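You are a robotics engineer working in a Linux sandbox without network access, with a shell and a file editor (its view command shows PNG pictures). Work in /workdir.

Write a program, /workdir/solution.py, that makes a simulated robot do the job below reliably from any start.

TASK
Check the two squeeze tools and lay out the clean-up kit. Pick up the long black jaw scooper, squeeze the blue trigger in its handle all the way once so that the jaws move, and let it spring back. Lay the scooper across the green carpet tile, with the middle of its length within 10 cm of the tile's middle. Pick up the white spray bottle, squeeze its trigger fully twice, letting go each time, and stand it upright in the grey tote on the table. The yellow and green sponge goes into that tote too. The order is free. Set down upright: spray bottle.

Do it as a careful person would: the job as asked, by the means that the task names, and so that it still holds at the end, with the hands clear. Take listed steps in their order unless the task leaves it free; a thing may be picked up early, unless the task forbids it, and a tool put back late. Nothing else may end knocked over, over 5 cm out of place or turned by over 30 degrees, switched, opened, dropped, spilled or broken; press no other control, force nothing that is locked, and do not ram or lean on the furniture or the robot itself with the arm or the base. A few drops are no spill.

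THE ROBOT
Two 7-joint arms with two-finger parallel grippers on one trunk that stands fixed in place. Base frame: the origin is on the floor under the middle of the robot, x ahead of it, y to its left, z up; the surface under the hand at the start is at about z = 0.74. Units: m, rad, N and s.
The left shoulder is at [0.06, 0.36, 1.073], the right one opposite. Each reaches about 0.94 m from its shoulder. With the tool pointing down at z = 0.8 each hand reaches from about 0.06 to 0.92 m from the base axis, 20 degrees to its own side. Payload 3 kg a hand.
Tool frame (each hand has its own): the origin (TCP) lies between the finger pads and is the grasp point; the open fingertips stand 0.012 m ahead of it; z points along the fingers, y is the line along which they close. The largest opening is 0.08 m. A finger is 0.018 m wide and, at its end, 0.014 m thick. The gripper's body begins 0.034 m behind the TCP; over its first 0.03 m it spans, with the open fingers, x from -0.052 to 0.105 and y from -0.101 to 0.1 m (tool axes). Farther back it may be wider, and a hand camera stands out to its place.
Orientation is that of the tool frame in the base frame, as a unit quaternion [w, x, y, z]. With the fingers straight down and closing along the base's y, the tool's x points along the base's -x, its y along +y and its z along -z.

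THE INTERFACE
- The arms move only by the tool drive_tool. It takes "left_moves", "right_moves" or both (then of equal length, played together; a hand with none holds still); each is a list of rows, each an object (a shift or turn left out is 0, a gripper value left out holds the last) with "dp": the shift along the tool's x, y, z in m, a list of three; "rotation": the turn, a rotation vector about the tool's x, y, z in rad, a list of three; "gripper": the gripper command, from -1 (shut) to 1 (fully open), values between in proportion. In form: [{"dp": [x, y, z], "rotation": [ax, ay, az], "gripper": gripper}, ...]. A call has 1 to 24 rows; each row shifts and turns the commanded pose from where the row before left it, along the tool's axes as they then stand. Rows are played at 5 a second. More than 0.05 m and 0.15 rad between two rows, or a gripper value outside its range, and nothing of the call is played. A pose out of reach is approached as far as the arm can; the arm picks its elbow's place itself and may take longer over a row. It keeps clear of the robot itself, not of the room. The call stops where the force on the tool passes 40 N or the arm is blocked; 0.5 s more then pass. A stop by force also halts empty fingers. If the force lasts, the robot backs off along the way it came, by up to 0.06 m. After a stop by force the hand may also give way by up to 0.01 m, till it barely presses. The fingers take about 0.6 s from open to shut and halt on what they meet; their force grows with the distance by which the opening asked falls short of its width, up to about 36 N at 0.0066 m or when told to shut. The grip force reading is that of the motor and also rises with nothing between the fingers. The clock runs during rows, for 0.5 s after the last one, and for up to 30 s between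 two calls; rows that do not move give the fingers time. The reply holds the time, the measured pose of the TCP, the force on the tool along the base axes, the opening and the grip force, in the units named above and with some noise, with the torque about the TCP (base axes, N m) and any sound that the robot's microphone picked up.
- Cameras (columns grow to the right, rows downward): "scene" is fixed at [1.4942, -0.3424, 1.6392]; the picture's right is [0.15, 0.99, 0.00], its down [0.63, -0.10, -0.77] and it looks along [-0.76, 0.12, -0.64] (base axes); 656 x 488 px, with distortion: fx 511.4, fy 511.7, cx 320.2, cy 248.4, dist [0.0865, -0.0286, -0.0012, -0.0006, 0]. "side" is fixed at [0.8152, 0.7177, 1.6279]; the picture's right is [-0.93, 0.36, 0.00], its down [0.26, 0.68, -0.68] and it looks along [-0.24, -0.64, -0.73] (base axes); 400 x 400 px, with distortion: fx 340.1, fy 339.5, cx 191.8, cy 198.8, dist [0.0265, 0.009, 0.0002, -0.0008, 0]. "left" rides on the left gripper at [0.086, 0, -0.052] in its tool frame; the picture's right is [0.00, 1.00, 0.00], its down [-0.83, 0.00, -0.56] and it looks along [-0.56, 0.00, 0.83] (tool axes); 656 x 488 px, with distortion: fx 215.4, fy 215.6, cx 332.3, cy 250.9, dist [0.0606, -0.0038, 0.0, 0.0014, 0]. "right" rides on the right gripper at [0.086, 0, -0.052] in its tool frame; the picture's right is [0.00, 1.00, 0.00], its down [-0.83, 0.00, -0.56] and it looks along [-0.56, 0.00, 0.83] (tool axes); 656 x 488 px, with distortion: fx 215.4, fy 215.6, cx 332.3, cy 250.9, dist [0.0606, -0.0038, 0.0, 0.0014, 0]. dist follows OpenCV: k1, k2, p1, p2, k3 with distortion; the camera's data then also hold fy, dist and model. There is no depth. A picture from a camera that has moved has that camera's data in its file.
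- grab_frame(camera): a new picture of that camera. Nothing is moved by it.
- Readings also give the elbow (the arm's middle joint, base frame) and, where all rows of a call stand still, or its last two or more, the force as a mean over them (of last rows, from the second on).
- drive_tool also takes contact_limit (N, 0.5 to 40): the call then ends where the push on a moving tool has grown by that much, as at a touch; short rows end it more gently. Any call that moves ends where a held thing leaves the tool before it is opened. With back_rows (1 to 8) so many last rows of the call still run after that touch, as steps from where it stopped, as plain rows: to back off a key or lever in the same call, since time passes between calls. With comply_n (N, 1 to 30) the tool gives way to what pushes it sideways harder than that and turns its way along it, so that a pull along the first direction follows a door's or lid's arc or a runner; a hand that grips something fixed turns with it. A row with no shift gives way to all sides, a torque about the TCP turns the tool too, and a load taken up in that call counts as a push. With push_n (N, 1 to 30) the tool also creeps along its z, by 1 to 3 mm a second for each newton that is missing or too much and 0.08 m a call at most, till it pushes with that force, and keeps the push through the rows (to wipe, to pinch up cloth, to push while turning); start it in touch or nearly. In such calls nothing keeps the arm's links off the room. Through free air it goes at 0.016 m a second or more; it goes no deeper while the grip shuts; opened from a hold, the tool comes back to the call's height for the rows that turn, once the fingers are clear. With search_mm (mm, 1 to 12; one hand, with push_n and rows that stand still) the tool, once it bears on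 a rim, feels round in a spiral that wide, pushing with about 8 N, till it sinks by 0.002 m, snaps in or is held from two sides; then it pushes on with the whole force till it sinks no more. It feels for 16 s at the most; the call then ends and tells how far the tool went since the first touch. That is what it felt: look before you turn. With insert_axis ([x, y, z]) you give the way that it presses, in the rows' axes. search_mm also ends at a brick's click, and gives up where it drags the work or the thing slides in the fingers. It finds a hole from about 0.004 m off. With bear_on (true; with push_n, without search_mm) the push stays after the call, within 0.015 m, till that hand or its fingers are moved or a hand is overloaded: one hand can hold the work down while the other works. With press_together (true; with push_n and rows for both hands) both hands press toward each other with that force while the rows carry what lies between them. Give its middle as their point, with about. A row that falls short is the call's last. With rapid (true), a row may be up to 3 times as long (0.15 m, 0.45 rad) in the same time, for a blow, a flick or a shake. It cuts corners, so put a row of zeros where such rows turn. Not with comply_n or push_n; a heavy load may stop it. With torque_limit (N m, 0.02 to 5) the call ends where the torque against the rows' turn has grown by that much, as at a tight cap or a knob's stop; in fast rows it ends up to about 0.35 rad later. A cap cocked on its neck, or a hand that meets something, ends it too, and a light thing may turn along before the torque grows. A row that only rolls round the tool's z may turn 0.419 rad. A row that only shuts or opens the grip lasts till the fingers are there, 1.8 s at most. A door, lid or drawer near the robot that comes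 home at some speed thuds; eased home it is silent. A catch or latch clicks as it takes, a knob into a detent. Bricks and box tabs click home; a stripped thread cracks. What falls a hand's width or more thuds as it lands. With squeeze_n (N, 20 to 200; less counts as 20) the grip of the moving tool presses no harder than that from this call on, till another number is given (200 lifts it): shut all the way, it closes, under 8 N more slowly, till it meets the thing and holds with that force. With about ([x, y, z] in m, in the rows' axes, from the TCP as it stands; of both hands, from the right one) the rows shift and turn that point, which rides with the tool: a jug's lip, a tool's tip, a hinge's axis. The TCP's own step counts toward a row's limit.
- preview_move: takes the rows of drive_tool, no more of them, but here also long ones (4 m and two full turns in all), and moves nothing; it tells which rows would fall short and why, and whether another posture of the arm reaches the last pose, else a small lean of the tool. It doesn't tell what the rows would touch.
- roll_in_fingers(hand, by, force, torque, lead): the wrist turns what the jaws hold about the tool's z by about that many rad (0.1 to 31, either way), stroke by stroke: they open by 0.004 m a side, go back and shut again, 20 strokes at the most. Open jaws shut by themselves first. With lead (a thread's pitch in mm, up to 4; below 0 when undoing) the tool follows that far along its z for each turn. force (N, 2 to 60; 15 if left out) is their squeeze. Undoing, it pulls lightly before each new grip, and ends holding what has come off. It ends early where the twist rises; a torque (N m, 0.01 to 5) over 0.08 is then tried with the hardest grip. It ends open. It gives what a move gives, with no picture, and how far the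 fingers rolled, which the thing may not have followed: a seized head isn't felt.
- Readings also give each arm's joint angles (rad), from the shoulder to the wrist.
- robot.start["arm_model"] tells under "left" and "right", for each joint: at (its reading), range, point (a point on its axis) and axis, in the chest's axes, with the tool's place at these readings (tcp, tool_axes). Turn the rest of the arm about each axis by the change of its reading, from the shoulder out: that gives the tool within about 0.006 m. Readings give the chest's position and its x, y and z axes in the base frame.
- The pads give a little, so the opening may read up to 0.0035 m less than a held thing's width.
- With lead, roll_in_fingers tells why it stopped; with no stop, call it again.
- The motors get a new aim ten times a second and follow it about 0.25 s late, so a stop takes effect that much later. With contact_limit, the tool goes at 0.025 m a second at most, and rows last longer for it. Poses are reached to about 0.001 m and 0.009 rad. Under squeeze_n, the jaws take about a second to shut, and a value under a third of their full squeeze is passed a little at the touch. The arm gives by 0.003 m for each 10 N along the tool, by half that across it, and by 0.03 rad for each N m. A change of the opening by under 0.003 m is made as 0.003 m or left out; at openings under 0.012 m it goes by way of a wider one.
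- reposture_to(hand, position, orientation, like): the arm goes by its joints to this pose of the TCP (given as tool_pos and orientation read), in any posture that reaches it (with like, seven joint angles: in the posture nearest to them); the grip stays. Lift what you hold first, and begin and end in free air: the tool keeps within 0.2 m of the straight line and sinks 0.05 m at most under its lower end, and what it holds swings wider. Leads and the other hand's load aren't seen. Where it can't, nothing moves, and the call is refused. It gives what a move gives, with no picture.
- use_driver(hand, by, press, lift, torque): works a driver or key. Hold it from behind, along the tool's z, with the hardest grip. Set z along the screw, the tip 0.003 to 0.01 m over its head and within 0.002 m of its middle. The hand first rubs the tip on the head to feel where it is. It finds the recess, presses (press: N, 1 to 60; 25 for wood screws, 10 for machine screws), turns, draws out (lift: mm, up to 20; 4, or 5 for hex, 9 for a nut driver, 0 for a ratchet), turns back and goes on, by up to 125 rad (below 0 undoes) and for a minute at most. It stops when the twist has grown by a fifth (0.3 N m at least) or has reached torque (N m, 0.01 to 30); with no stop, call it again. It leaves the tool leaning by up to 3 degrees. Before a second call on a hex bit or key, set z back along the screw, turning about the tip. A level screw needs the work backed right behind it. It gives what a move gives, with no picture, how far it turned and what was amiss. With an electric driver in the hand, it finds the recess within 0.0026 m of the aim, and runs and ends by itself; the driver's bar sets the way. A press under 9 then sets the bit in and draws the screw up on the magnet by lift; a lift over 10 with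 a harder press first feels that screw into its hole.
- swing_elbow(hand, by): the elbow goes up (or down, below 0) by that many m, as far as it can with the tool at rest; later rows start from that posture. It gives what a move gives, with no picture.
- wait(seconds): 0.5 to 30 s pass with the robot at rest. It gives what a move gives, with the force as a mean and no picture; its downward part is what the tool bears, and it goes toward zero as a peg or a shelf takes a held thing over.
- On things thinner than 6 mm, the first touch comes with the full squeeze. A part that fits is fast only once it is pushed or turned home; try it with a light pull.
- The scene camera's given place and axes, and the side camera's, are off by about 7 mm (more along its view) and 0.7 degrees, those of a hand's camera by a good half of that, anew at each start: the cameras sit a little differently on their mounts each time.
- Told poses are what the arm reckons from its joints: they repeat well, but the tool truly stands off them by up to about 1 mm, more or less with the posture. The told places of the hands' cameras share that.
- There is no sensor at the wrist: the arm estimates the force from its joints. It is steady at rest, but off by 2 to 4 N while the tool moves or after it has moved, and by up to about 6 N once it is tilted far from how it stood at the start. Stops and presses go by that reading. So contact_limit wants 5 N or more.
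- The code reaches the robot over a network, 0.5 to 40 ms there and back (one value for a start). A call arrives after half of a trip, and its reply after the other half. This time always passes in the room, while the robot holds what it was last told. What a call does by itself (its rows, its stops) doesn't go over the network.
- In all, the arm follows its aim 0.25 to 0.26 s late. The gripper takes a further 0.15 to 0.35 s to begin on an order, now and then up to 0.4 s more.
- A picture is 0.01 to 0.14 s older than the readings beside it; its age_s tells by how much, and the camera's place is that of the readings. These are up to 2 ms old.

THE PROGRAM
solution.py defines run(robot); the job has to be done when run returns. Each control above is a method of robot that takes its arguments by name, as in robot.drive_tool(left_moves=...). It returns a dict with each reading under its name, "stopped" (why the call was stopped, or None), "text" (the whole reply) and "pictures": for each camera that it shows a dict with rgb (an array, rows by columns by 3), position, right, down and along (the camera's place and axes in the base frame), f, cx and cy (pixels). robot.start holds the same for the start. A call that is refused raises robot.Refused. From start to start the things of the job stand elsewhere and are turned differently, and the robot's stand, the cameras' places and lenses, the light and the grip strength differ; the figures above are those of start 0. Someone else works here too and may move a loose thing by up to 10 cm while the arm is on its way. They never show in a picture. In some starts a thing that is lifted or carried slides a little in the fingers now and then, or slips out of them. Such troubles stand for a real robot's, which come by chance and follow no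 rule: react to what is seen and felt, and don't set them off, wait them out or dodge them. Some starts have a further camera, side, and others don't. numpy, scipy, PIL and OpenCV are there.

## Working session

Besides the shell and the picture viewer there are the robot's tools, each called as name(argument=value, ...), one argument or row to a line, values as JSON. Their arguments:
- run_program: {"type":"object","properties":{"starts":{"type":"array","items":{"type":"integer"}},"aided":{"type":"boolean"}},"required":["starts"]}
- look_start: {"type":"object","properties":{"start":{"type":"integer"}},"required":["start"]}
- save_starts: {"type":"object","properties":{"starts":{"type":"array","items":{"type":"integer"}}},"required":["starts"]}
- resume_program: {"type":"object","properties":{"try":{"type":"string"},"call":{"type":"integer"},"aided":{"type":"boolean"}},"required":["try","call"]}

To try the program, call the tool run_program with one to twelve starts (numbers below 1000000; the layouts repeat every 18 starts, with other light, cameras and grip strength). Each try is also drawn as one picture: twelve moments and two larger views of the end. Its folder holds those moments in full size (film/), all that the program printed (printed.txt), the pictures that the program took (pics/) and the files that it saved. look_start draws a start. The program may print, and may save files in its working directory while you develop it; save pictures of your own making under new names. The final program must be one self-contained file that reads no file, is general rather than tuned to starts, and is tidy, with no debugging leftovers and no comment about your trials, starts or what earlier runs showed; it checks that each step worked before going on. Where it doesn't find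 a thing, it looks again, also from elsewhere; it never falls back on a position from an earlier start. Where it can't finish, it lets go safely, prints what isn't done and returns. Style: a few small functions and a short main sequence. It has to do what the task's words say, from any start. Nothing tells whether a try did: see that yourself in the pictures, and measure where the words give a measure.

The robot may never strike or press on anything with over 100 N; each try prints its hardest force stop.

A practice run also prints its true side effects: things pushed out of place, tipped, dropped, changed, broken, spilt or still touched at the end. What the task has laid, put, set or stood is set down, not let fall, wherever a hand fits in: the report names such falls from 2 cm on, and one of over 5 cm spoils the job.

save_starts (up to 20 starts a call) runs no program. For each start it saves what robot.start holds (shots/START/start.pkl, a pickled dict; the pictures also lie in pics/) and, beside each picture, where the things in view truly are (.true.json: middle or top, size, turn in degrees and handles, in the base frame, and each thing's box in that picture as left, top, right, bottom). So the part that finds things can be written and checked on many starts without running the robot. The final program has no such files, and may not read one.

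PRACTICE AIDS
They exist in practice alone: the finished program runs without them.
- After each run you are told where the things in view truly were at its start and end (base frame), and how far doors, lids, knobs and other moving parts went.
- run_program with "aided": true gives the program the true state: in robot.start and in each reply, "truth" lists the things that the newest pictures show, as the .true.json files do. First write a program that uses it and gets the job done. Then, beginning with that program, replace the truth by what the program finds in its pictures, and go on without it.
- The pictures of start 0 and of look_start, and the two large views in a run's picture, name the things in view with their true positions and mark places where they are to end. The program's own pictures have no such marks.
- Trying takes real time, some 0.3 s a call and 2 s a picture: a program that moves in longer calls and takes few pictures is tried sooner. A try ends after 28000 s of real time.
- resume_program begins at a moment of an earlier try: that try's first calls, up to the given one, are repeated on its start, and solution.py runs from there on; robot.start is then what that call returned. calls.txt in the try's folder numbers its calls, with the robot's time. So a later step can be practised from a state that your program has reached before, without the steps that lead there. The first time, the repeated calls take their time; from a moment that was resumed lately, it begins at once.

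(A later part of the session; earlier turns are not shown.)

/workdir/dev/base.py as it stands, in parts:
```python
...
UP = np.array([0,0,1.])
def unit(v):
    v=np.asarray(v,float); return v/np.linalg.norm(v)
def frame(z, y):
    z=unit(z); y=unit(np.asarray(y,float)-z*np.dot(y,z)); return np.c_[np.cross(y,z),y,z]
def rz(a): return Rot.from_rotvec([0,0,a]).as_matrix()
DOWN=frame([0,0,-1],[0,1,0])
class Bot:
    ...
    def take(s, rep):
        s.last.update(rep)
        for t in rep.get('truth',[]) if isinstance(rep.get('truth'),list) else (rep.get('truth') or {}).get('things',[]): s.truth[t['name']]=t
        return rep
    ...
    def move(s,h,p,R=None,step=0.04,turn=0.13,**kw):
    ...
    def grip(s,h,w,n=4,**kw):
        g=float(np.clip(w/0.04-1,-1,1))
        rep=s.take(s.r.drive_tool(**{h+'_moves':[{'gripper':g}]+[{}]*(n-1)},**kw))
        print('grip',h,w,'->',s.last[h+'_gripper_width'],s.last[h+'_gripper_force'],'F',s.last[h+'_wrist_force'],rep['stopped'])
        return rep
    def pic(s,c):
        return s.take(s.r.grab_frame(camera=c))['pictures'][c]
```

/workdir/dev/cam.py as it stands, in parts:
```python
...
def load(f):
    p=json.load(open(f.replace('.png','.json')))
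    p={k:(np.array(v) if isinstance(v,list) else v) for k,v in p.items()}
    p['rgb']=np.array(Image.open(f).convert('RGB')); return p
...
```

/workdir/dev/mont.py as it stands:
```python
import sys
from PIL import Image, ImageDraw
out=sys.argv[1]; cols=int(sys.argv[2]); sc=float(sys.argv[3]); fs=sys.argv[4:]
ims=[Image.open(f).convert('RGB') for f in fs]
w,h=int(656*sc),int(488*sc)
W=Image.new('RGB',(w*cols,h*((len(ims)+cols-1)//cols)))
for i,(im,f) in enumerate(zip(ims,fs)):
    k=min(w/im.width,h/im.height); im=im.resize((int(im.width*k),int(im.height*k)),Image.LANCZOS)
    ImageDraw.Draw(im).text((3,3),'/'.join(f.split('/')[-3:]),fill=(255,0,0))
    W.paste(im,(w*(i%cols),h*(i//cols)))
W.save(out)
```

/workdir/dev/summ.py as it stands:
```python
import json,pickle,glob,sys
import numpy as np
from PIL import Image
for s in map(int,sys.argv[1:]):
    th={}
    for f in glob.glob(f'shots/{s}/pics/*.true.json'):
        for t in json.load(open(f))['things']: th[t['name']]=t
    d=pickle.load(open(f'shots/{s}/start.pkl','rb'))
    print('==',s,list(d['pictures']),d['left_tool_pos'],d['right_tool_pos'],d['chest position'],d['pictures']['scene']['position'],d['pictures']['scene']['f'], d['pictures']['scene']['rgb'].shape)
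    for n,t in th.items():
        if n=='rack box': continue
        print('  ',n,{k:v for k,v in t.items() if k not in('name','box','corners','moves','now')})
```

View /workdir/out/a.png

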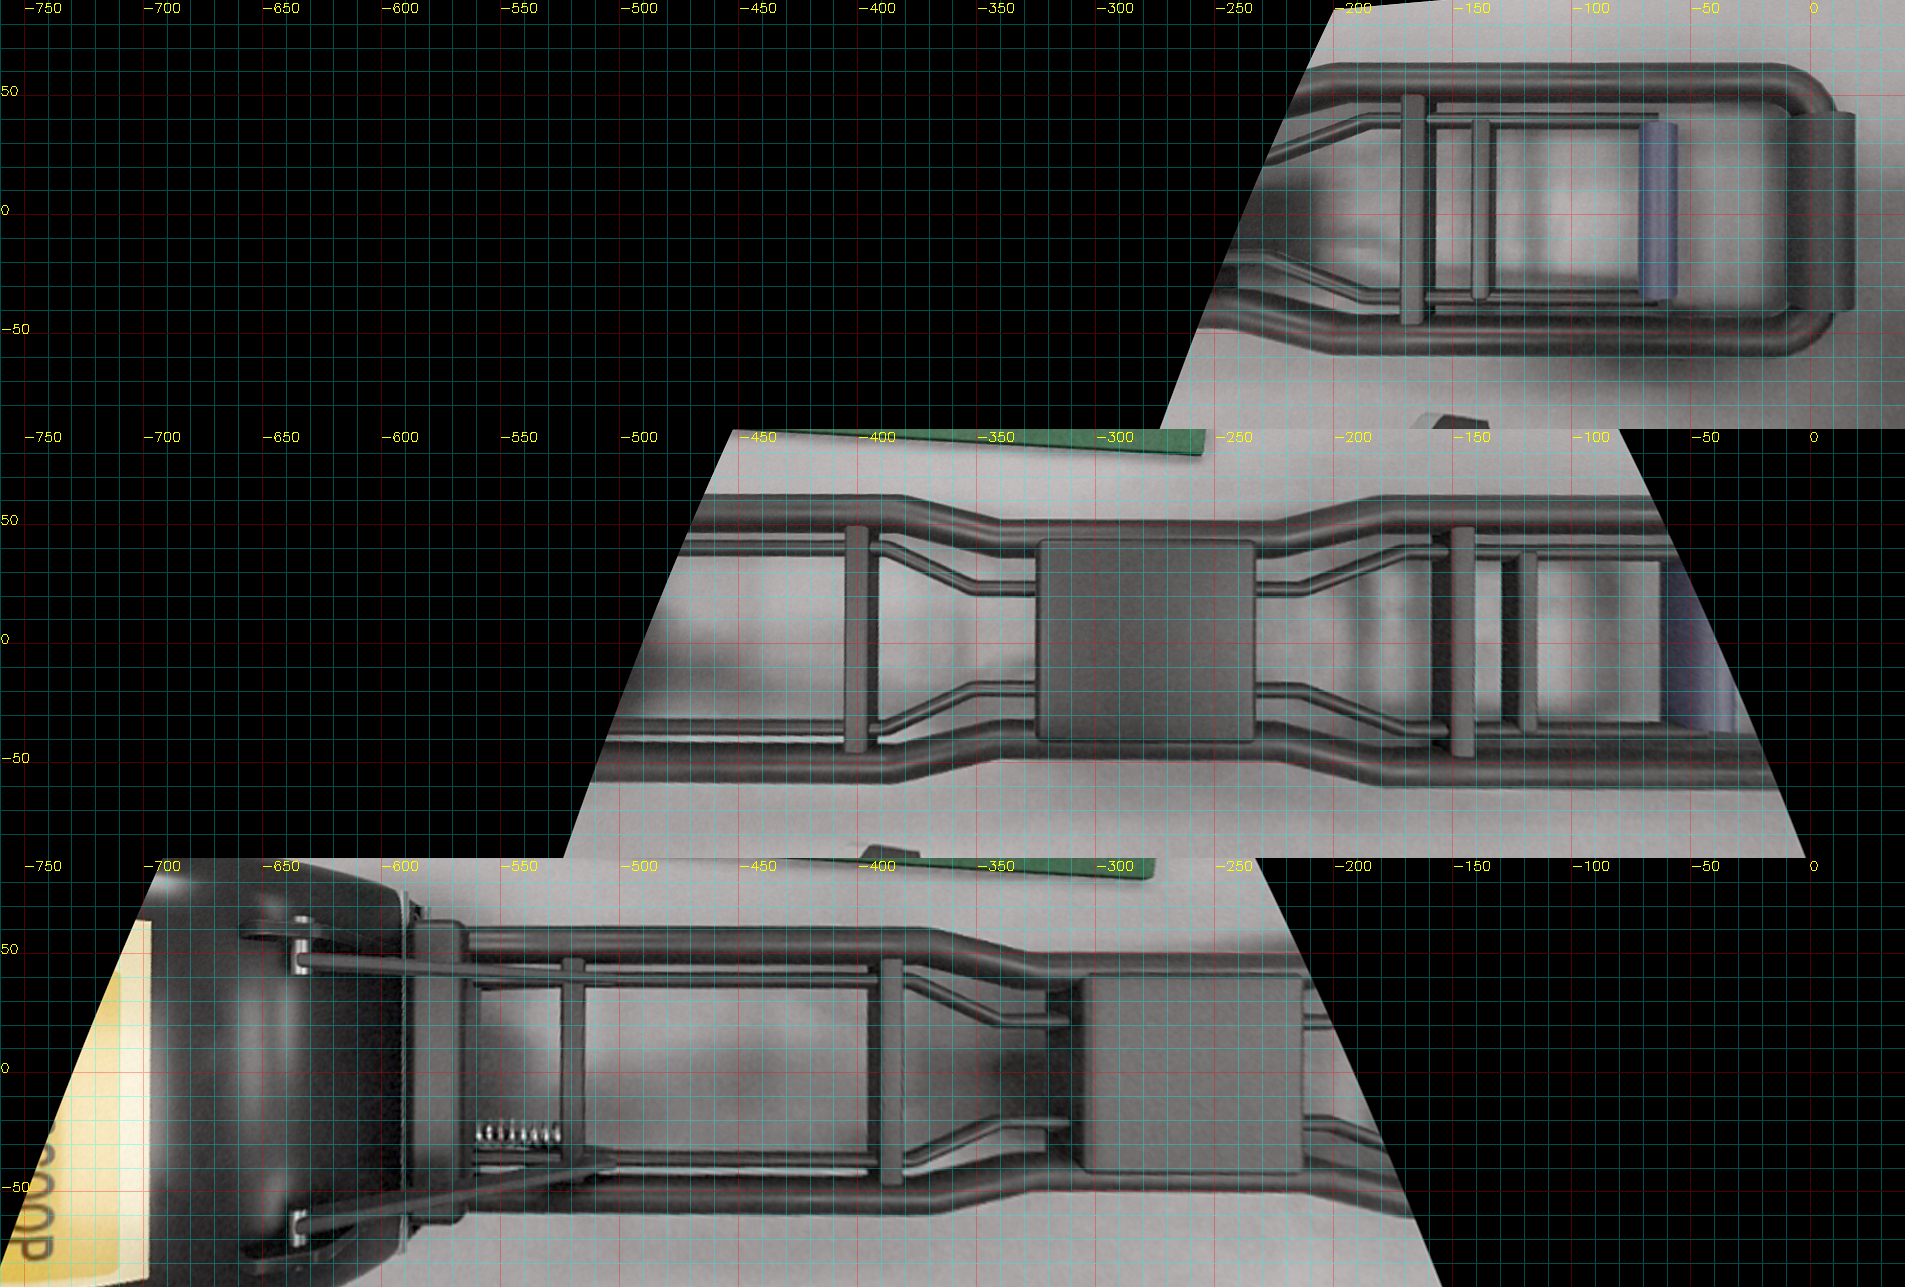

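View /workdir/out/b.png

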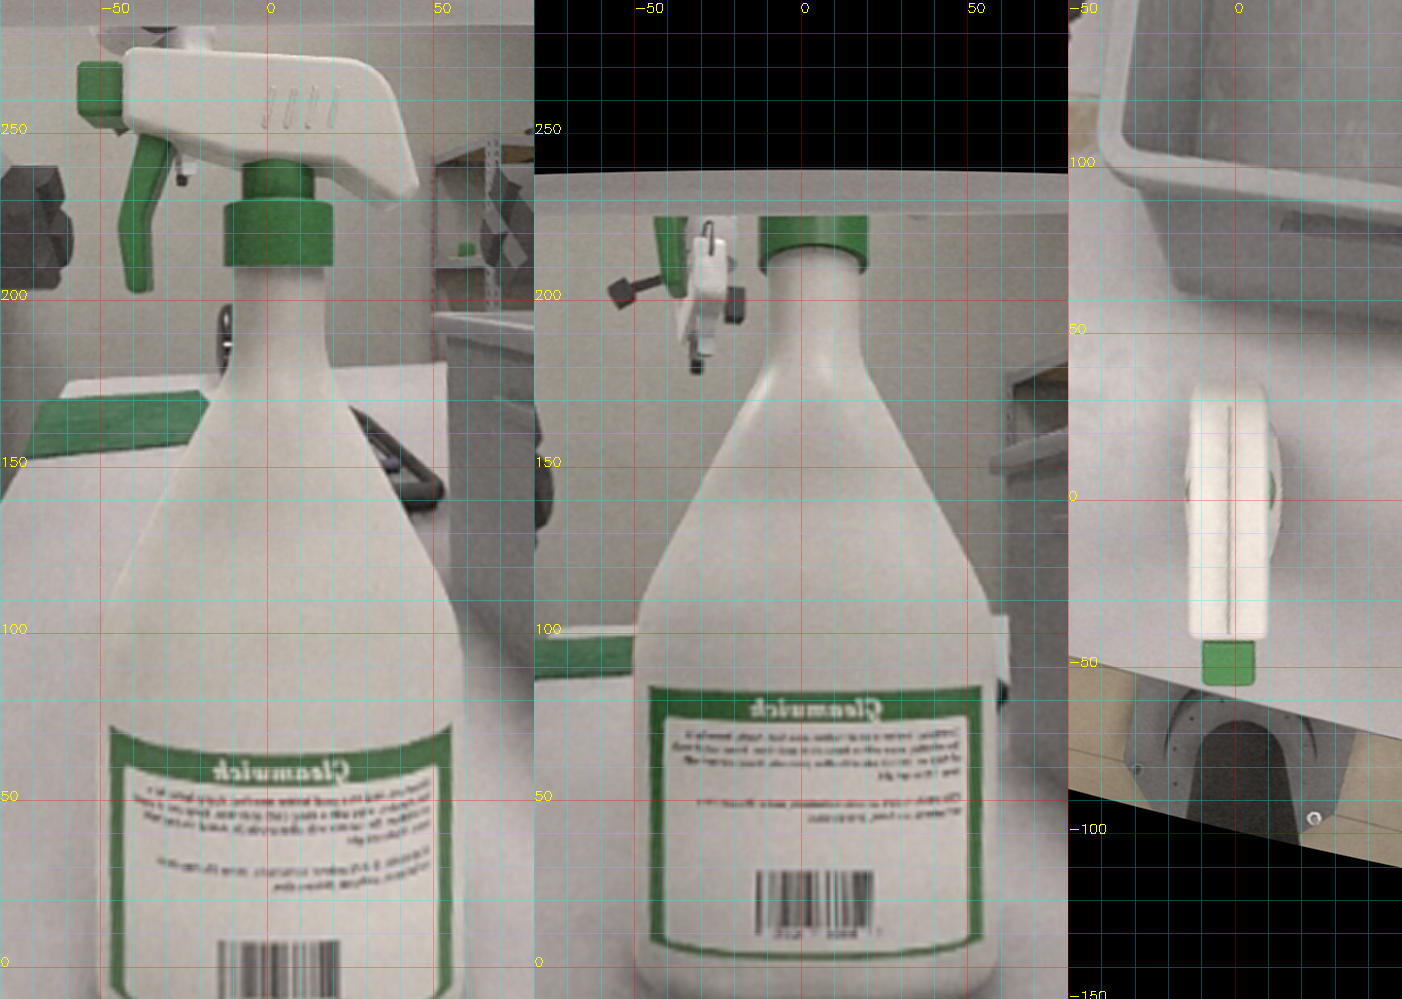

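```bash
cd /workdir
cat > dev/kin.py <<'E'
import numpy as np, pickle
from scipy.spatial.transform import Rotation as Rot
from scipy.optimize import least_squares
class Kin:
    def __init__(s,start,h):
        m=start['arm_model'][h]; s.at=np.array(m['at']); s.rng=np.array(m['range'])
        A=np.array(start['chest axes']).T; c=np.array(start['chest position'])
        s.pt=np.array(m['point'])@A.T+c; s.ax=np.array(m['axis'])@A.T; s.ax/=np.linalg.norm(s.ax,axis=1)[:,None]
        s.tcp=A@np.array(m['tcp'])+c; s.R=A@np.array(m['tool_axes']).T
    def fk(s,q):
        R=np.eye(3); t=np.zeros(3); P=[];A=[]
        for p,a,d in zip(s.pt,s.ax,q-s.at):
            P.append(R@p+t); A.append(R@a)
            r=Rot.from_rotvec(a*d).as_matrix(); t=t+R@(p-r@p); R=R@r
        return R@s.tcp+t,R@s.R,np.array(P),np.array(A)
    def ik(s,p,R,q0,w=0.02):
        mid=s.rng.mean(1); half=(s.rng[:,1]-s.rng[:,0])/2
        def f(q):
            a,B,_,_=s.fk(q); return np.r_[(a-p)*5,Rot.from_matrix(B@R.T).as_rotvec(),w*((q-mid)/half)**3,0.002*(q-q0)]
        r=least_squares(f,np.clip(q0,s.rng[:,0]+1e-3,s.rng[:,1]-1e-3),bounds=(s.rng[:,0],s.rng[:,1]))
        return r.x,np.linalg.norm(r.fun[:6]),np.minimum(r.x-s.rng[:,0],s.rng[:,1]-r.x).min()
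E
python3 - <<'E'
import sys; sys.path.insert(0,'/workdir/dev')
from kin import *; from base import *
st=pickle.load(open('/workdir/shots/0/start.pkl','rb'))
K=Kin(st,'right')
print(K.fk(np.array([0.138, 0.688, 0.073, 1.33, 0.012, 1.424, 0.199]))[:2])
for p in [(0.45,-0.2,1.02),(0.5,-0.2,1.02),(0.42,-0.1,1.02),(0.42,0.0,1.02),(0.45,0.1,1.05)]:
  for a in [30,45,60,75,90]:
    z=rz(np.radians(a))[:,0]; R=frame(z,np.cross(z,-UP))
    q=K.at.copy()
    for t in np.linspace(0.2,1,5):
        Rt=DOWN@Rot.from_rotvec(t*Rot.from_matrix(DOWN.T@R).as_rotvec()).as_matrix()
        q,e,m=K.ik(np.array(p)-z*0.08,Rt,q)
    P=K.fk(q)[2]
    print(p,a,q.round(2),round(e,3),round(m,2),P[3].round(2),P[4].round(2))
E
```

```text
(array([ 0.715 , -0.223 ,  0.9505]), array([[-0.954 ,  0.001 , -0.3   ],
       [ 0.0016,  1.    , -0.0018],
       [ 0.3   , -0.0022, -0.954 ]]))
(0.45, -0.2, 1.02) 30 [ 0.97 -1.1  -1.21  3.04  2.57  0.44 -3.65] 0.166 0.0 [-0.03 -0.63  1.24] [ 0.27 -0.4   1.11]
(0.45, -0.2, 1.02) 45 [ 0.96 -1.28 -1.32  3.04  2.1   0.27 -3.38] 0.002 0.0 [-0.05 -0.65  1.18] [ 0.26 -0.42  1.11]
(0.45, -0.2, 1.02) 60 [ 0.71 -0.67 -1.06  2.99  1.55  0.94 -2.7 ] 0.001 0.04 [-0.02 -0.52  1.35] [ 0.27 -0.43  1.1 ]
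(0.45, -0.2, 1.02) 75 [-0.09 -0.13 -0.27  2.78  1.46  1.59 -2.65] 0.0 0.26 [ 0.09 -0.39  1.4 ] [ 0.34 -0.47  1.1 ]
(0.45, -0.2, 1.02) 90 [-0.76  0.06  0.41  2.54  1.26  1.73 -2.62] 0.0 0.49 [ 0.15 -0.4   1.38] [ 0.41 -0.49  1.1 ]
(0.5, -0.2, 1.02) 30 [ 1.01 -0.85 -1.14  3.04  2.63  0.75 -3.56] 0.003 0.0 [ 0.01 -0.58  1.31] [ 0.27 -0.37  1.1 ]
(0.5, -0.2, 1.02) 45 [ 0.9  -0.7  -1.07  2.96  2.08  0.78 -3.04] 0.001 0.07 [ 0.01 -0.54  1.34] [ 0.29 -0.4   1.11]
(0.5, -0.2, 1.02) 60 [ 1.02 -0.65 -1.28  2.84  1.59  0.88 -2.74] 0.0 0.2 [ 0.04 -0.55  1.34] [ 0.33 -0.43  1.1 ]
(0.5, -0.2, 1.02) 75 [-0.15 -0.01 -0.17  2.63  1.52  1.6  -2.63] 0.0 0.4 [ 0.14 -0.39  1.39] [ 0.38 -0.47  1.1 ]
(0.5, -0.2, 1.02) 90 [-0.84  0.19  0.54  2.4   1.26  1.66 -2.56] 0.0 0.64 [ 0.18 -0.43  1.37] [ 0.45 -0.49  1.09]
(0.42, -0.1, 1.02) 30 [ 0.04 -1.73  1.97  3.03  2.86  0.38 -0.89] 0.172 0.0 [-0.25 -0.3   0.99] [ 0.12 -0.16  1.  ]
(0.42, -0.1, 1.02) 45 [ 1.26 -1.01 -1.22  3.04  2.59  0.58 -3.65] 0.079 0.0 [ 0.06 -0.62  1.26] [ 0.27 -0.34  1.1 ]
(0.42, -0.1, 1.02) 60 [ 1.12 -0.85 -1.09  3.03  2.04  0.67 -3.07] 0.001 0.01 [ 0.03 -0.58  1.31] [ 0.27 -0.35  1.11]
(0.42, -0.1, 1.02) 75 [ 1.12 -0.64 -1.17  2.91  1.57  0.93 -2.72] 0.0 0.12 [ 0.06 -0.54  1.35] [ 0.31 -0.37  1.1 ]
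(0.42, -0.1, 1.02) 90 [ 0.49 -0.08 -0.57  2.7   1.48  1.57 -2.64] 0.0 0.33 [ 0.12 -0.38  1.39] [ 0.38 -0.39  1.1 ]
(0.42, 0.0, 1.02) 30 [-0.16 -1.73  1.81  2.74  2.86  0.29 -1.02] 0.121 0.0 [-0.23 -0.23  1.  ] [ 0.12 -0.07  1.  ]
(0.42, 0.0, 1.02) 45 [ 1.68 -0.71 -1.21  2.99  2.86  1.   -3.65] 0.07 0.0 [ 0.16 -0.53  1.33] [ 0.26 -0.25  1.09]
(0.42, 0.0, 1.02) 60 [ 0.94 -0.37 -0.42  2.95  2.56  1.05 -2.99] 0.001 0.08 [ 0.06 -0.41  1.4 ] [ 0.27 -0.24  1.11]
(0.42, 0.0, 1.02) 75 [ 1.26 -0.34 -0.92  2.84  2.05  1.08 -2.84] 0.0 0.2 [ 0.1  -0.43  1.39] [ 0.32 -0.27  1.1 ]
(0.42, 0.0, 1.02) 90 [ 0.96 -0.06 -0.74  2.68  1.75  1.42 -2.65] 0.0 0.36 [ 0.13 -0.36  1.39] [ 0.38 -0.29  1.1 ]
(0.45, 0.1, 1.05) 30 [-0.43 -1.73  1.66  2.42  2.86  0.24 -1.12] 0.056 0.0 [-0.19 -0.15  1.02] [0.16 0.03 1.02]
(0.45, 0.1, 1.05) 45 [-0.42 -1.73  1.6   2.62  2.86  0.68 -1.2 ] 0.161 0.0 [-0.19 -0.16  1.02] [ 0.18 -0.03  1.06]
(0.45, 0.1, 1.05) 60 [ 0.02 -0.24  0.76  2.7   2.81  1.02 -2.8 ] 0.001 0.05 [ 0.04 -0.3   1.39] [ 0.28 -0.13  1.13]
(0.45, 0.1, 1.05) 75 [ 0.18 -0.11  0.42  2.63  2.34  1.15 -2.68] 0.0 0.41 [ 0.09 -0.32  1.4 ] [ 0.34 -0.17  1.13]
(0.45, 0.1, 1.05) 90 [ 0.08  0.03  0.39  2.49  1.95  1.29 -2.57] 0.0 0.55 [ 0.14 -0.32  1.39] [ 0.4  -0.19  1.12]
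```

```bash
cd /workdir; cat > dev/e2.py <<'E'
def show(b,*names):
    b.pic('scene')
    for n in names:
        t=b.truth[n]; print('   ',n,{k:t[k] for k in ('centre','yaw','tilt','now','handles') if k in t})
def run(robot):
    b=Bot(robot); T=b.truth
    s=np.array(T['spray bottle']['centre']); s[2]=0.74; a=np.radians(T['spray bottle']['yaw'])
    ex=rz(a)[:,0]; ey=rz(a)[:,1]
    R=rz(a)@DOWN
    b.move('right',[0.47,-0.42,1.15],DOWN)
    b.move('left',s+ex*0.002+UP*0.34,R); b.pic('left')
    b.move('left',s+ex*0.002+UP*0.256,R); b.pic('left')
    b.take(robot.wait(seconds=0.5)); print(b.last['left_wrist_force'])
    b.grip('left',0,6); b.pic('left')
    b.move('left',s+ex*0.002+UP*0.316,R,step=0.015)
    b.take(robot.wait(seconds=0.5)); print(b.last['left_wrist_force'],b.last['left_wrist_torque'])
    show(b,'spray bottle')
    S=np.array([0.47,-0.15,0.80])
    b.move('left',S+UP*0.256,rz(a-1.5)@DOWN,step=0.03)
    b.move('left',S+UP*0.256,rz(np.pi)@DOWN,step=0.03)
    show(b,'spray bottle','spray bottle trigger'); b.pic('left')
    H=frame([0,1,0],[-1,0,0])
    G=S+[0.0125+0.002,0,0.214]
    b.move('right',G+[0,-0.16,0.05],frame([0,1,-1],[-1,0,0]))
    b.move('right',G+[0,-0.12,0],H); b.pic('right')
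    b.move('right',G+[0,-0.06,0],H,step=0.02); b.pic('right')
    rep=b.move('right',G,H,step=0.01); print(rep['text']); b.pic('right'); b.pic('left'); b.pic('side')
    show(b,'spray bottle','spray bottle trigger')
    for w in [0.068,0.064,0.060,0.056,0.052,0.048,0.044,0.040]:
        sh=min(max(0,(0.063-w)/2),0.008)
        rows=b.rows('right',G-[sh,0,0],H,n=1); rows[0]['gripper']=w/0.04-1
        b.take(robot.drive_tool(right_moves=rows+[{}]*3))
        print(w,b.last['right_gripper_width'],b.last['right_gripper_force'],b.last['right_wrist_force'],b.last['left_wrist_force'],b.last['left_wrist_torque'],b.last['right_tool_pos'])
        show(b,'spray bottle','spray bottle trigger')
    b.pic('right')
    rows=b.rows('right',G,H,n=2); rows[0]['gripper']=1
    rep=b.take(robot.drive_tool(right_moves=rows+[{}]*3)); print(rep['text'])
    show(b,'spray bottle','spray bottle trigger'); b.pic('right')
E
cat dev/base.py dev/e2.py > solution.py
```

```text
(no output)
```

run_program(
  starts=[0],
  aided=true,
)

```text
start 0: the program ran to its end; ended at 38 s after 45 calls; force stops 0; side effects: spray trigger was pressed out of turn; spray is still touched; picture: runs/003_start0/film.png
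truly, at the start (base frame, m): sponge middle [0.563, 0.385, 0.756]; grey tote middle [0.815, 0.101, 0.83], turned -174.0 degrees; jaw scooper middle [0.685, -0.443, 0.782], turned 2.0 degrees; scooper trigger middle [0.686, -0.464, 0.784], slid to -0.0 (shut 0.0, open 0.034); carpet tile middle [0.457, -0.558, 0.742], turned -94.0 degrees; spray bottle middle [0.493, 0.131, 0.875], turned 14.0 degrees; spray bottle trigger middle [0.457, 0.123, 0.965], turned to -0.0 degrees (shut 0.0, open 20.0); rack box top [0.815, 0.101, 0.744], turned -174.0 degrees
truly, at the end (base frame, m): sponge middle [0.563, 0.385, 0.756]; grey tote middle [0.815, 0.101, 0.83], turned -174.0 degrees; jaw scooper middle [0.685, -0.443, 0.782], turned 2.0 degrees; scooper trigger middle [0.686, -0.464, 0.784], slid to -0.0 (shut 0.0, open 0.034); carpet tile middle [0.457, -0.558, 0.742], turned -94.0 degrees; spray bottle middle [0.473, -0.15, 0.936], turned 180.0 degrees; spray bottle trigger middle [0.509, -0.15, 1.026], turned to -0.0 degrees (shut 0.0, open 20.0); rack box top [0.815, 0.101, 0.744], turned -174.0 degrees
truly, parts that move: scooper trigger slides from 0 (shut) to 34 (open) mm: -0 at the start, -0 to -0 on the way, -0 at the end; spray bottle trigger turns from 0 (shut) to 20 (open) degrees: -0 at the start, -0 to 20 on the way, -0 at the end
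 10.8 [2.1, -2.6, 0.8] [0.1, -0.7, -8.9] [0.07, 0.15, 0.0] [0.4813, -0.1501, 1.0138]
    spray bottle {'centre': [0.472, -0.15, 0.936], 'yaw': 180.0, 'tilt': 0}
    spray bottle trigger {'centre': [0.503, -0.15, 1.026], 'now': 14.6, 'handles': [[0.508, -0.15, 1.019]]}
0.052 0.0539 12.1 [3.7, -3.5, 0.9] [-1.6, 1.6, -6.9] [0.0, 0.17, -0.1] [0.4788, -0.1503, 1.0136]
    spray bottle {'centre': [0.471, -0.15, 0.936], 'yaw': 180.0, 'tilt': 0}
    spray bottle trigger {'centre': [0.5, -0.151, 1.026], 'now': 18.7, 'handles': [[0.505, -0.151, 1.019]]}
0.048 0.0532 32.7 [5.1, -2.3, 1.5] [-2.9, 0.0, -4.3] [0.15, 0.14, -0.09] [0.4782, -0.1506, 1.0143]
    spray bottle {'centre': [0.471, -0.15, 0.936], 'yaw': 180.0, 'tilt': 0}
    spray bottle trigger {'centre': [0.499, -0.151, 1.027], 'now': 20.0, 'handles': [[0.504, -0.151, 1.019]]}
0.044 0.0532 33.1 [8.7, -3.9, 1.6] [-9.3, 1.0, -5.6] [0.24, -0.28, -0.07] [0.4771, -0.1507, 1.0139]
    spray bottle {'centre': [0.47, -0.15, 0.936], 'yaw': 179.0, 'tilt': 0}
    spray bottle trigger {'centre': [0.498, -0.151, 1.026], 'now': 20.0, 'handles': [[0.503, -0.151, 1.019]]}
0.04 0.0532 33.0 [9.9, -5.5, 1.9] [-10.6, 2.2, -6.1] [0.24, -0.23, -0.05] [0.4767, -0.1504, 1.0138]
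    spray bottle {'centre': [0.469, -0.15, 0.936], 'yaw': 179.0, 'tilt': 0}
    spray bottle trigger {'centre': [0.498, -0.151, 1.026], 'now': 20.0, 'handles': [[0.502, -0.151, 1.019]]}
time_s: 38.4
left_tool_pos: [0.4697, -0.1505, 1.0568]
left_orientation: [-0.003, 1.0, -0.003, -0.001]
left_wrist_force: [0.6, 1.1, -5.1]
left_mean force: [0.57, 1.41, -6.06]
left_wrist_torque: [-0.12, 0.07, 0.0]
left_gripper_width: 0.0241
left_gripper_force: 35.7
left_joint angles: [0.342, 0.41, 0.653, 1.641, -0.267, 1.187, -2.089]
left_elbow: [0.2191, 0.2498, 1.3373]
right_tool_pos: [0.4826, -0.1478, 1.014]
right_orientation: [0.503, -0.502, 0.499, 0.496]
right_wrist_force: [0.5, -2.2, 1.9]
right_mean force: [0.71, -1.91, 1.61]
right_wrist_torque: [-0.36, -0.4, 0.42]
right_gripper_width: 0.0801
right_gripper_force: 0.0
right_joint angles: [0.976, 0.164, -0.974, 2.517, 1.648, 1.679, -2.616]
right_elbow: [0.171, -0.3182, 1.3769]
right joints allow a turn about the tool's z of: [4.538, -1.047]
chest position: [0.0, -0.0, 1.0731]
chest axes: [[1.0, 0.0, -0.0001], [0.0, 1.0, 0.0], [0.0001, 0.0, 1.0]]
    spray bottle {'centre': [0.473, -0.15, 0.936], 'yaw': 180.0, 'tilt': 0}
    spray bottle trigger {'centre': [0.509, -0.15, 1.026], 'now': -0.0, 'handles': [[0.516, -0.15, 1.021]]}
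```

```bash
cd /workdir/runs/003_start0; grep -v -E '^(left|right|chest|time)' printed.txt | cut -c1-200 | head -42; ls pics/*.png | tr '\n' ' '
```

```text
move right [ 0.47 -0.42  1.15] err [0.     0.     0.0004] 0.0049 F [-0.6, -0.8, 1.0] q [-0.023, -0.459, -0.106, 2.33, -0.047, 1.265, -0.105]
move left [0.4949 0.1315 1.08  ] err [-0.0004  0.0001  0.0003] 0.0031 F [-0.3, -0.5, 0.6] q [0.321, -0.176, 0.157, 2.244, 0.03, 1.072, 0.707]
move left [0.4949 0.1315 0.996 ] err [ 0.0003 -0.0001 -0.0003] 0.0028 F [-0.2, 0.9, 1.0] q [0.316, -0.07, 0.166, 2.36, 0.014, 0.85, 0.719]
[-0.2, 0.7, 0.9]
grip left 0 -> 0.0241 35.9 F [-0.3, 1.3, 0.9] None
move left [0.4949 0.1315 1.056 ] err [-0.0002  0.0002 -0.0003] 0.0028 F [1.9, -0.3, -9.1] q [0.316, -0.152, 0.164, 2.285, 0.028, 1.009, 0.709]
[1.9, -0.3, -8.9] [0.15, 0.11, -0.16]
    spray bottle {'centre': [0.492, 0.131, 0.935], 'yaw': 14.0, 'tilt': 0}
move left [ 0.47  -0.15   1.056] err [-0.0004  0.0001  0.0003] 0.0058 F [0.0, -0.1, -6.3] q [0.55, 0.356, 0.398, 1.658, -0.145, 1.152, -0.272]
move left [ 0.47  -0.15   1.056] err [-0.0005 -0.0002  0.    ] 0.0085 F [-0.3, -0.1, -8.2] q [0.34, 0.412, 0.653, 1.641, -0.265, 1.187, -2.086]
    spray bottle {'centre': [0.472, -0.149, 0.935], 'yaw': -180.0, 'tilt': 0}
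    spray bottle trigger {'centre': [0.509, -0.15, 1.025], 'now': -0.0, 'handles': [[0.516, -0.15, 1.02]]}
move right [ 0.4845 -0.31    1.064 ] err [ 0.0002 -0.0003 -0.0005] 0.0054 F [-0.1, -1.8, 0.7] q [0.634, -0.386, -0.756, 2.489, 0.595, 1.089, -1.974]
move right [ 0.4845 -0.27    1.014 ] err [ 0.0006 -0.0001  0.0006] 0.0071 F [0.5, -2.1, 1.4] q [0.771, 0.295, -1.1, 2.442, 1.436, 1.943, -2.648]
move right [ 0.4845 -0.21    1.014 ] err [-0.0004 -0.0005 -0.0008] 0.0057 F [0.7, -2.6, 1.5] q [0.86, 0.225, -1.03, 2.489, 1.529, 1.822, -2.625]
move right [ 0.4845 -0.15    1.014 ] err [0.0002 0.0008 0.0006] 0.0059 F [0.8, -2.7, 2.0] q [0.974, 0.185, -0.981, 2.506, 1.649, 1.709, -2.604]
    spray bottle {'centre': [0.472, -0.15, 0.935], 'yaw': 180.0, 'tilt': 0}
    spray bottle trigger {'centre': [0.509, -0.15, 1.025], 'now': -0.0, 'handles': [[0.516, -0.15, 1.02]]}
0.068 0.0679 0.1 [1.2, -2.6, 0.8] [1.2, 1.1, -9.0] [-0.16, 0.1, 0.09] [0.4845, -0.1508, 1.0137]
    spray bottle {'centre': [0.472, -0.15, 0.935], 'yaw': 180.0, 'tilt': 0}
    spray bottle trigger {'centre': [0.509, -0.15, 1.025], 'now': -0.0, 'handles': [[0.516, -0.15, 1.02]]}
0.064 0.064 0.6 [1.8, -2.2, 1.1] [0.8, 0.4, -6.9] [-0.07, 0.2, 0.1] [0.4843, -0.1499, 1.0146]
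    spray bottle {'centre': [0.472, -0.15, 0.935], 'yaw': 180.0, 'tilt': 0}
    spray bottle trigger {'centre': [0.509, -0.15, 1.026], 'now': -0.0, 'handles': [[0.516, -0.15, 1.02]]}
0.06 0.0619 6.4 [4.2, -2.4, 2.4] [-2.8, -0.3, -8.4] [0.06, 0.09, 0.15] [0.4832, -0.15, 1.0135]
    spray bottle {'centre': [0.471, -0.15, 0.935], 'yaw': 180.0, 'tilt': 0}
    spray bottle trigger {'centre': [0.507, -0.15, 1.025], 'now': 2.9, 'handles': [[0.514, -0.15, 1.019]]}
0.056 0.056 10.8 [2.1, -2.6, 0.8] [0.1, -0.7, -8.9] [0.07, 0.15, 0.0] [0.4813, -0.1501, 1.0138]
    spray bottle {'centre': [0.472, -0.15, 0.936], 'yaw': 180.0, 'tilt': 0}
    spray bottle trigger {'centre': [0.503, -0.15, 1.026], 'now': 14.6, 'handles': [[0.508, -0.15, 1.019]]}
0.052 0.0539 12.1 [3.7, -3.5, 0.9] [-1.6, 1.6, -6.9] [0.0, 0.17, -0.1] [0.4788, -0.1503, 1.0136]
    spray bottle {'centre': [0.471, -0.15, 0.936], 'yaw': 180.0, 'tilt': 0}
    spray bottle trigger {'centre': [0.5, -0.151, 1.026], 'now': 18.7, 'handles': [[0.505, -0.151, 1.019]]}
0.048 0.0532 32.7 [5.1, -2.3, 1.5] [-2.9, 0.0, -4.3] [0.15, 0.14, -0.09] [0.4782, -0.1506, 1.0143]
    spray bottle {'centre': [0.471, -0.15, 0.936], 'yaw': 180.0, 'tilt': 0}
    spray bottle trigger {'centre': [0.499, -0.151, 1.027], 'now': 20.0, 'handles': [[0.504, -0.151, 1.019]]}
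0.044 0.0532 33.1 [8.7, -3.9, 1.6] [-9.3, 1.0, -5.6] [0.24, -0.28, -0.07] [0.4771, -0.1507, 1.0139]
    spray bottle {'centre': [0.47, -0.15, 0.936], 'yaw': 179.0, 'tilt': 0}
    spray bottle trigger {'centre': [0.498, -0.151, 1.026], 'now': 20.0, 'handles': [[0.503, -0.151, 1.019]]}
0.04 0.0532 33.0 [9.9, -5.5, 1.9] [-10.6, 2.2, -6.1] [0.24, -0.23, -0.05] [0.4767, -0.1504, 1.0138]
    spray bottle {'centre': [0.469, -0.15, 0.936], 'yaw': 179.0, 'tilt': 0}
    spray bottle trigger {'centre': [0.498, -0.151, 1.026], 'now': 20.0, 'handles': [[0.502, -0.151, 1.019]]}
pics/000_left.png pics/000_right.png pics/000_scene.png pics/000_side.png pics/003_left.png pics/005_left.png pics/009_left.png pics/013_scene.png pics/017_scene.png pics/018_left.png pics/022_right.png pics/024_right.png pics/026_right.png pics/027_left.png pics/028_side.png pics/029_scene.png pics/031_scene.png pics/033_scene.png pics/035_scene.png pics/037_scene.png pics/039_scene.png pics/041_scene.png pics/043_scene.png pics/045_scene.png pics/046_right.png pics/048_scene.png pics/049_right.png 
```

```bash
cd /workdir/runs/003_start0/pics; python3 /workdir/dev/mont.py /workdir/out/a.png 3 1 003_left.png 018_left.png 022_right.png 026_right.png 046_right.png 045_scene.png
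```

```text
(no output)
```

View /workdir/out/a.png

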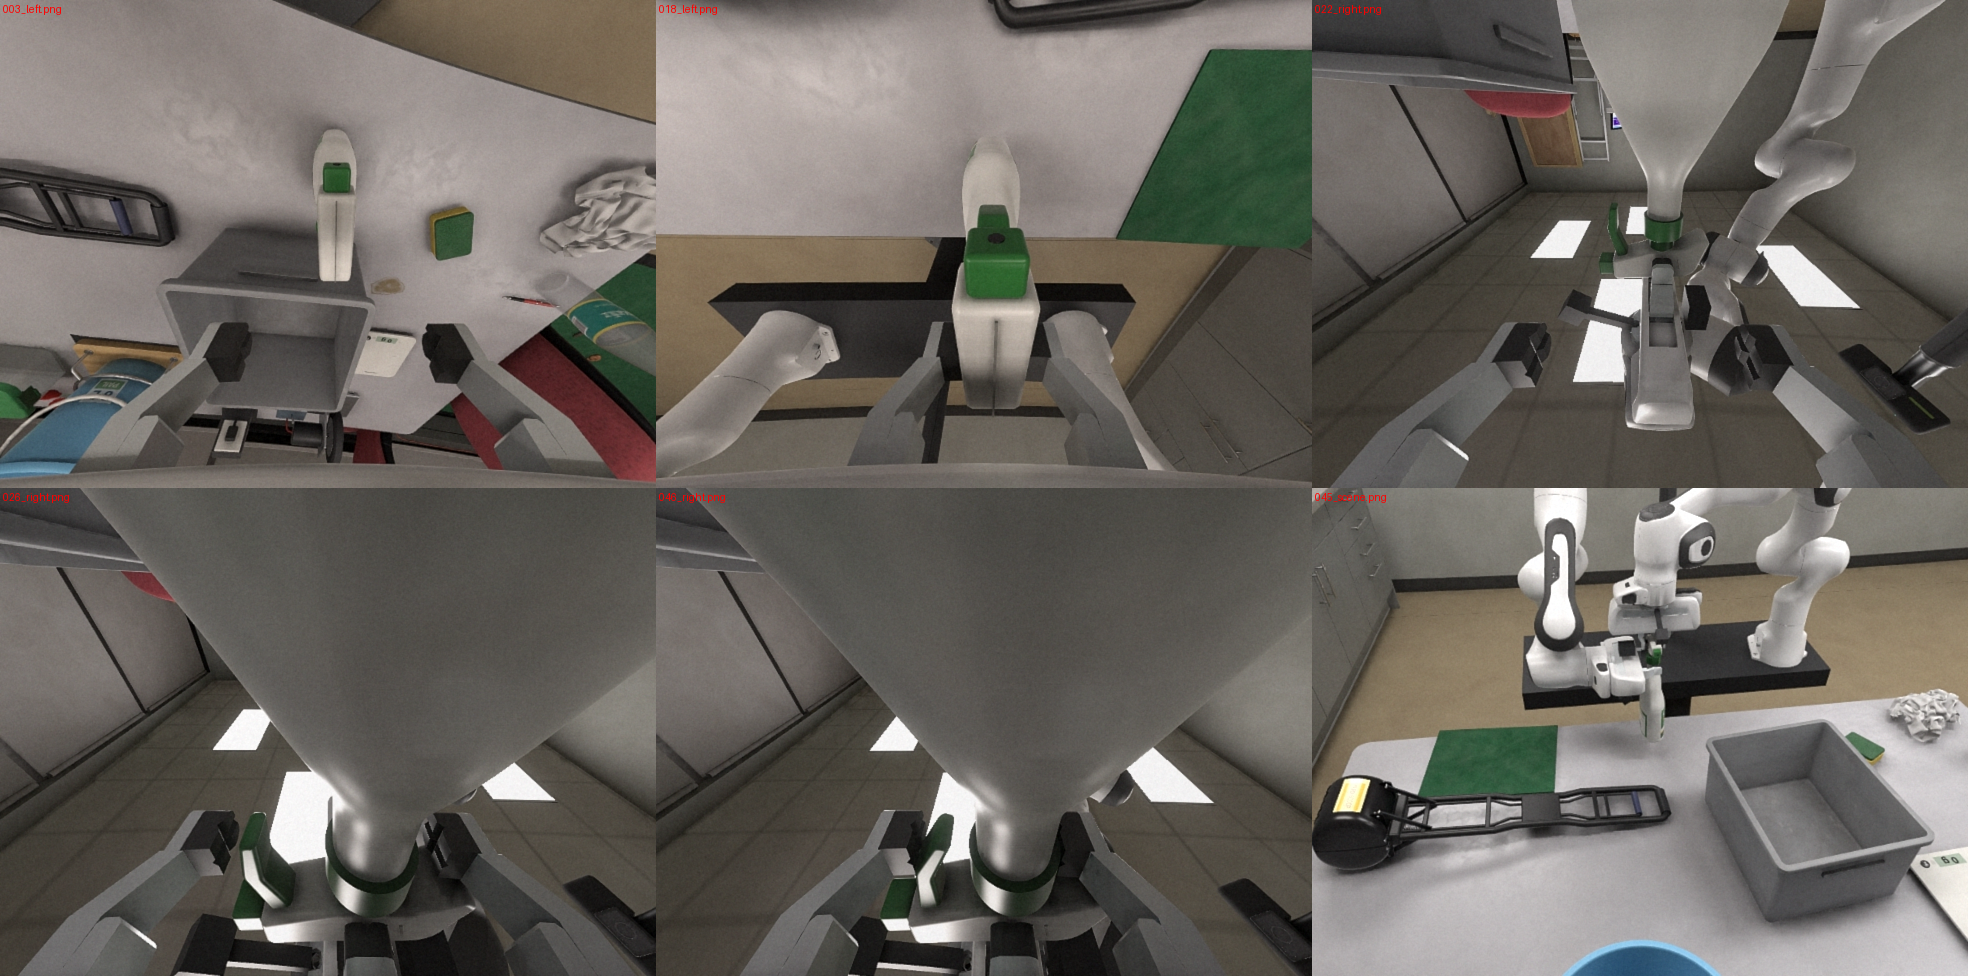

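```bash
cd /workdir
cat > dev/e3.py <<'E'
def show(b,*names):
    b.pic('scene')
    for n in names:
        t=b.truth[n]; print('   ',n,{k:t[k] for k in ('centre','yaw','tilt','now','handles') if k in t})
def scf(b):
    h=np.array(b.truth['jaw scooper']['handles'][0]); c=np.array(b.truth['jaw scooper']['centre'])
    u=unit(h-c); v=unit(np.cross(UP,u)); w=np.cross(u,v); return h,u,v,w
def rd(b): return [b.last[k] for k in ('left_gripper_width','left_gripper_force','left_wrist_force','right_wrist_force','right_wrist_torque','right_gripper_width')]
def run(robot):
    b=Bot(robot); T=b.truth
    h,u,v,w=scf(b); R=frame(-w,u); g=h-0.397*u
    b.move('right',g+w*0.10,R); b.grip('right',0.04); b.pic('right')
    b.move('right',g-w*0.002,R,step=0.02); b.pic('right')
    b.take(robot.wait(seconds=0.5)); print(rd(b))
    b.grip('right',0,6); b.pic('right'); print(rd(b))
    b.move('right',g+UP*0.03,R,step=0.01); b.take(robot.wait(seconds=0.5)); print(rd(b)); show(b,'jaw scooper')
    b.move('right',g+UP*0.11,R,step=0.015); b.take(robot.wait(seconds=0.5)); print(rd(b)); show(b,'jaw scooper')
    tile=np.array(T['carpet tile']['centre'])
    g2=np.r_[(tile-0.067*u)[:2],g[2]]
    b.move('right',g2+UP*0.11,R,step=0.02); b.take(robot.wait(seconds=0.5)); print(rd(b)); show(b,'jaw scooper'); b.pic('right')
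    h,u,v,w=scf(b)
    def P(a,d,th):
        y=u*np.cos(th)+w*np.sin(th); z=u*np.sin(th)-w*np.cos(th)
        return h+a*u+d*w+0.04*y-0.012*z, frame(z,y)
    th=0.26
    b.move('left',[0.45,-0.1,1.15],DOWN)
    b.move('left',*P(-0.078,0.08,th)); b.pic('left')
    b.move('left',*P(-0.078,0.02,th),step=0.02); b.pic('left')
    b.move('left',*P(-0.078,-0.006,th),step=0.01); b.pic('left'); print(rd(b)); show(b,'jaw scooper','scooper trigger')
    b.move('left',*P(-0.060,-0.006,th),step=0.005); b.pic('left'); print(rd(b)); show(b,'jaw scooper','scooper trigger')
    b.move('left',*P(-0.062,-0.012,0),step=0.005,turn=0.06); b.pic('left'); print(rd(b)); show(b,'jaw scooper','scooper trigger')
    for wd in [0.072,0.066,0.06,0.054,0.048,0.042,0.036]:
        sh=(0.08-max(wd,0.049))/2
        p,Rl=P(-0.066+sh,-0.012,0)
        rows=b.rows('left',p,Rl,n=1); rows[0]['gripper']=wd/0.04-1
        b.take(robot.drive_tool(left_moves=rows+[{}]*3)); print(wd,rd(b))
        show(b,'jaw scooper','scooper trigger')
    b.pic('left'); b.pic('side')
    p,Rl=P(-0.063,-0.012,0); rows=b.rows('left',p,Rl,n=3); rows[0]['gripper']=1
    b.take(robot.drive_tool(left_moves=rows+[{}]*3)); print(rd(b)); show(b,'jaw scooper','scooper trigger')
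    b.move('left',*P(-0.060,-0.006,th),step=0.005,turn=0.06)
    b.move('left',*P(-0.078,-0.006,th),step=0.005);show(b,'jaw scooper','scooper trigger')
    b.move('left',*P(-0.078,0.08,th),step=0.02)
    b.move('right',g2+UP*0.02,R,step=0.02); print(rd(b))
    b.move('right',g2,R,step=0.005); print(rd(b))
    b.grip('right',0.04)
    b.move('right',g2+UP*0.15,R,step=0.02)
    show(b,'jaw scooper','scooper trigger')
E
cat dev/base.py dev/e3.py > solution.py
```

```text
(no output)
```

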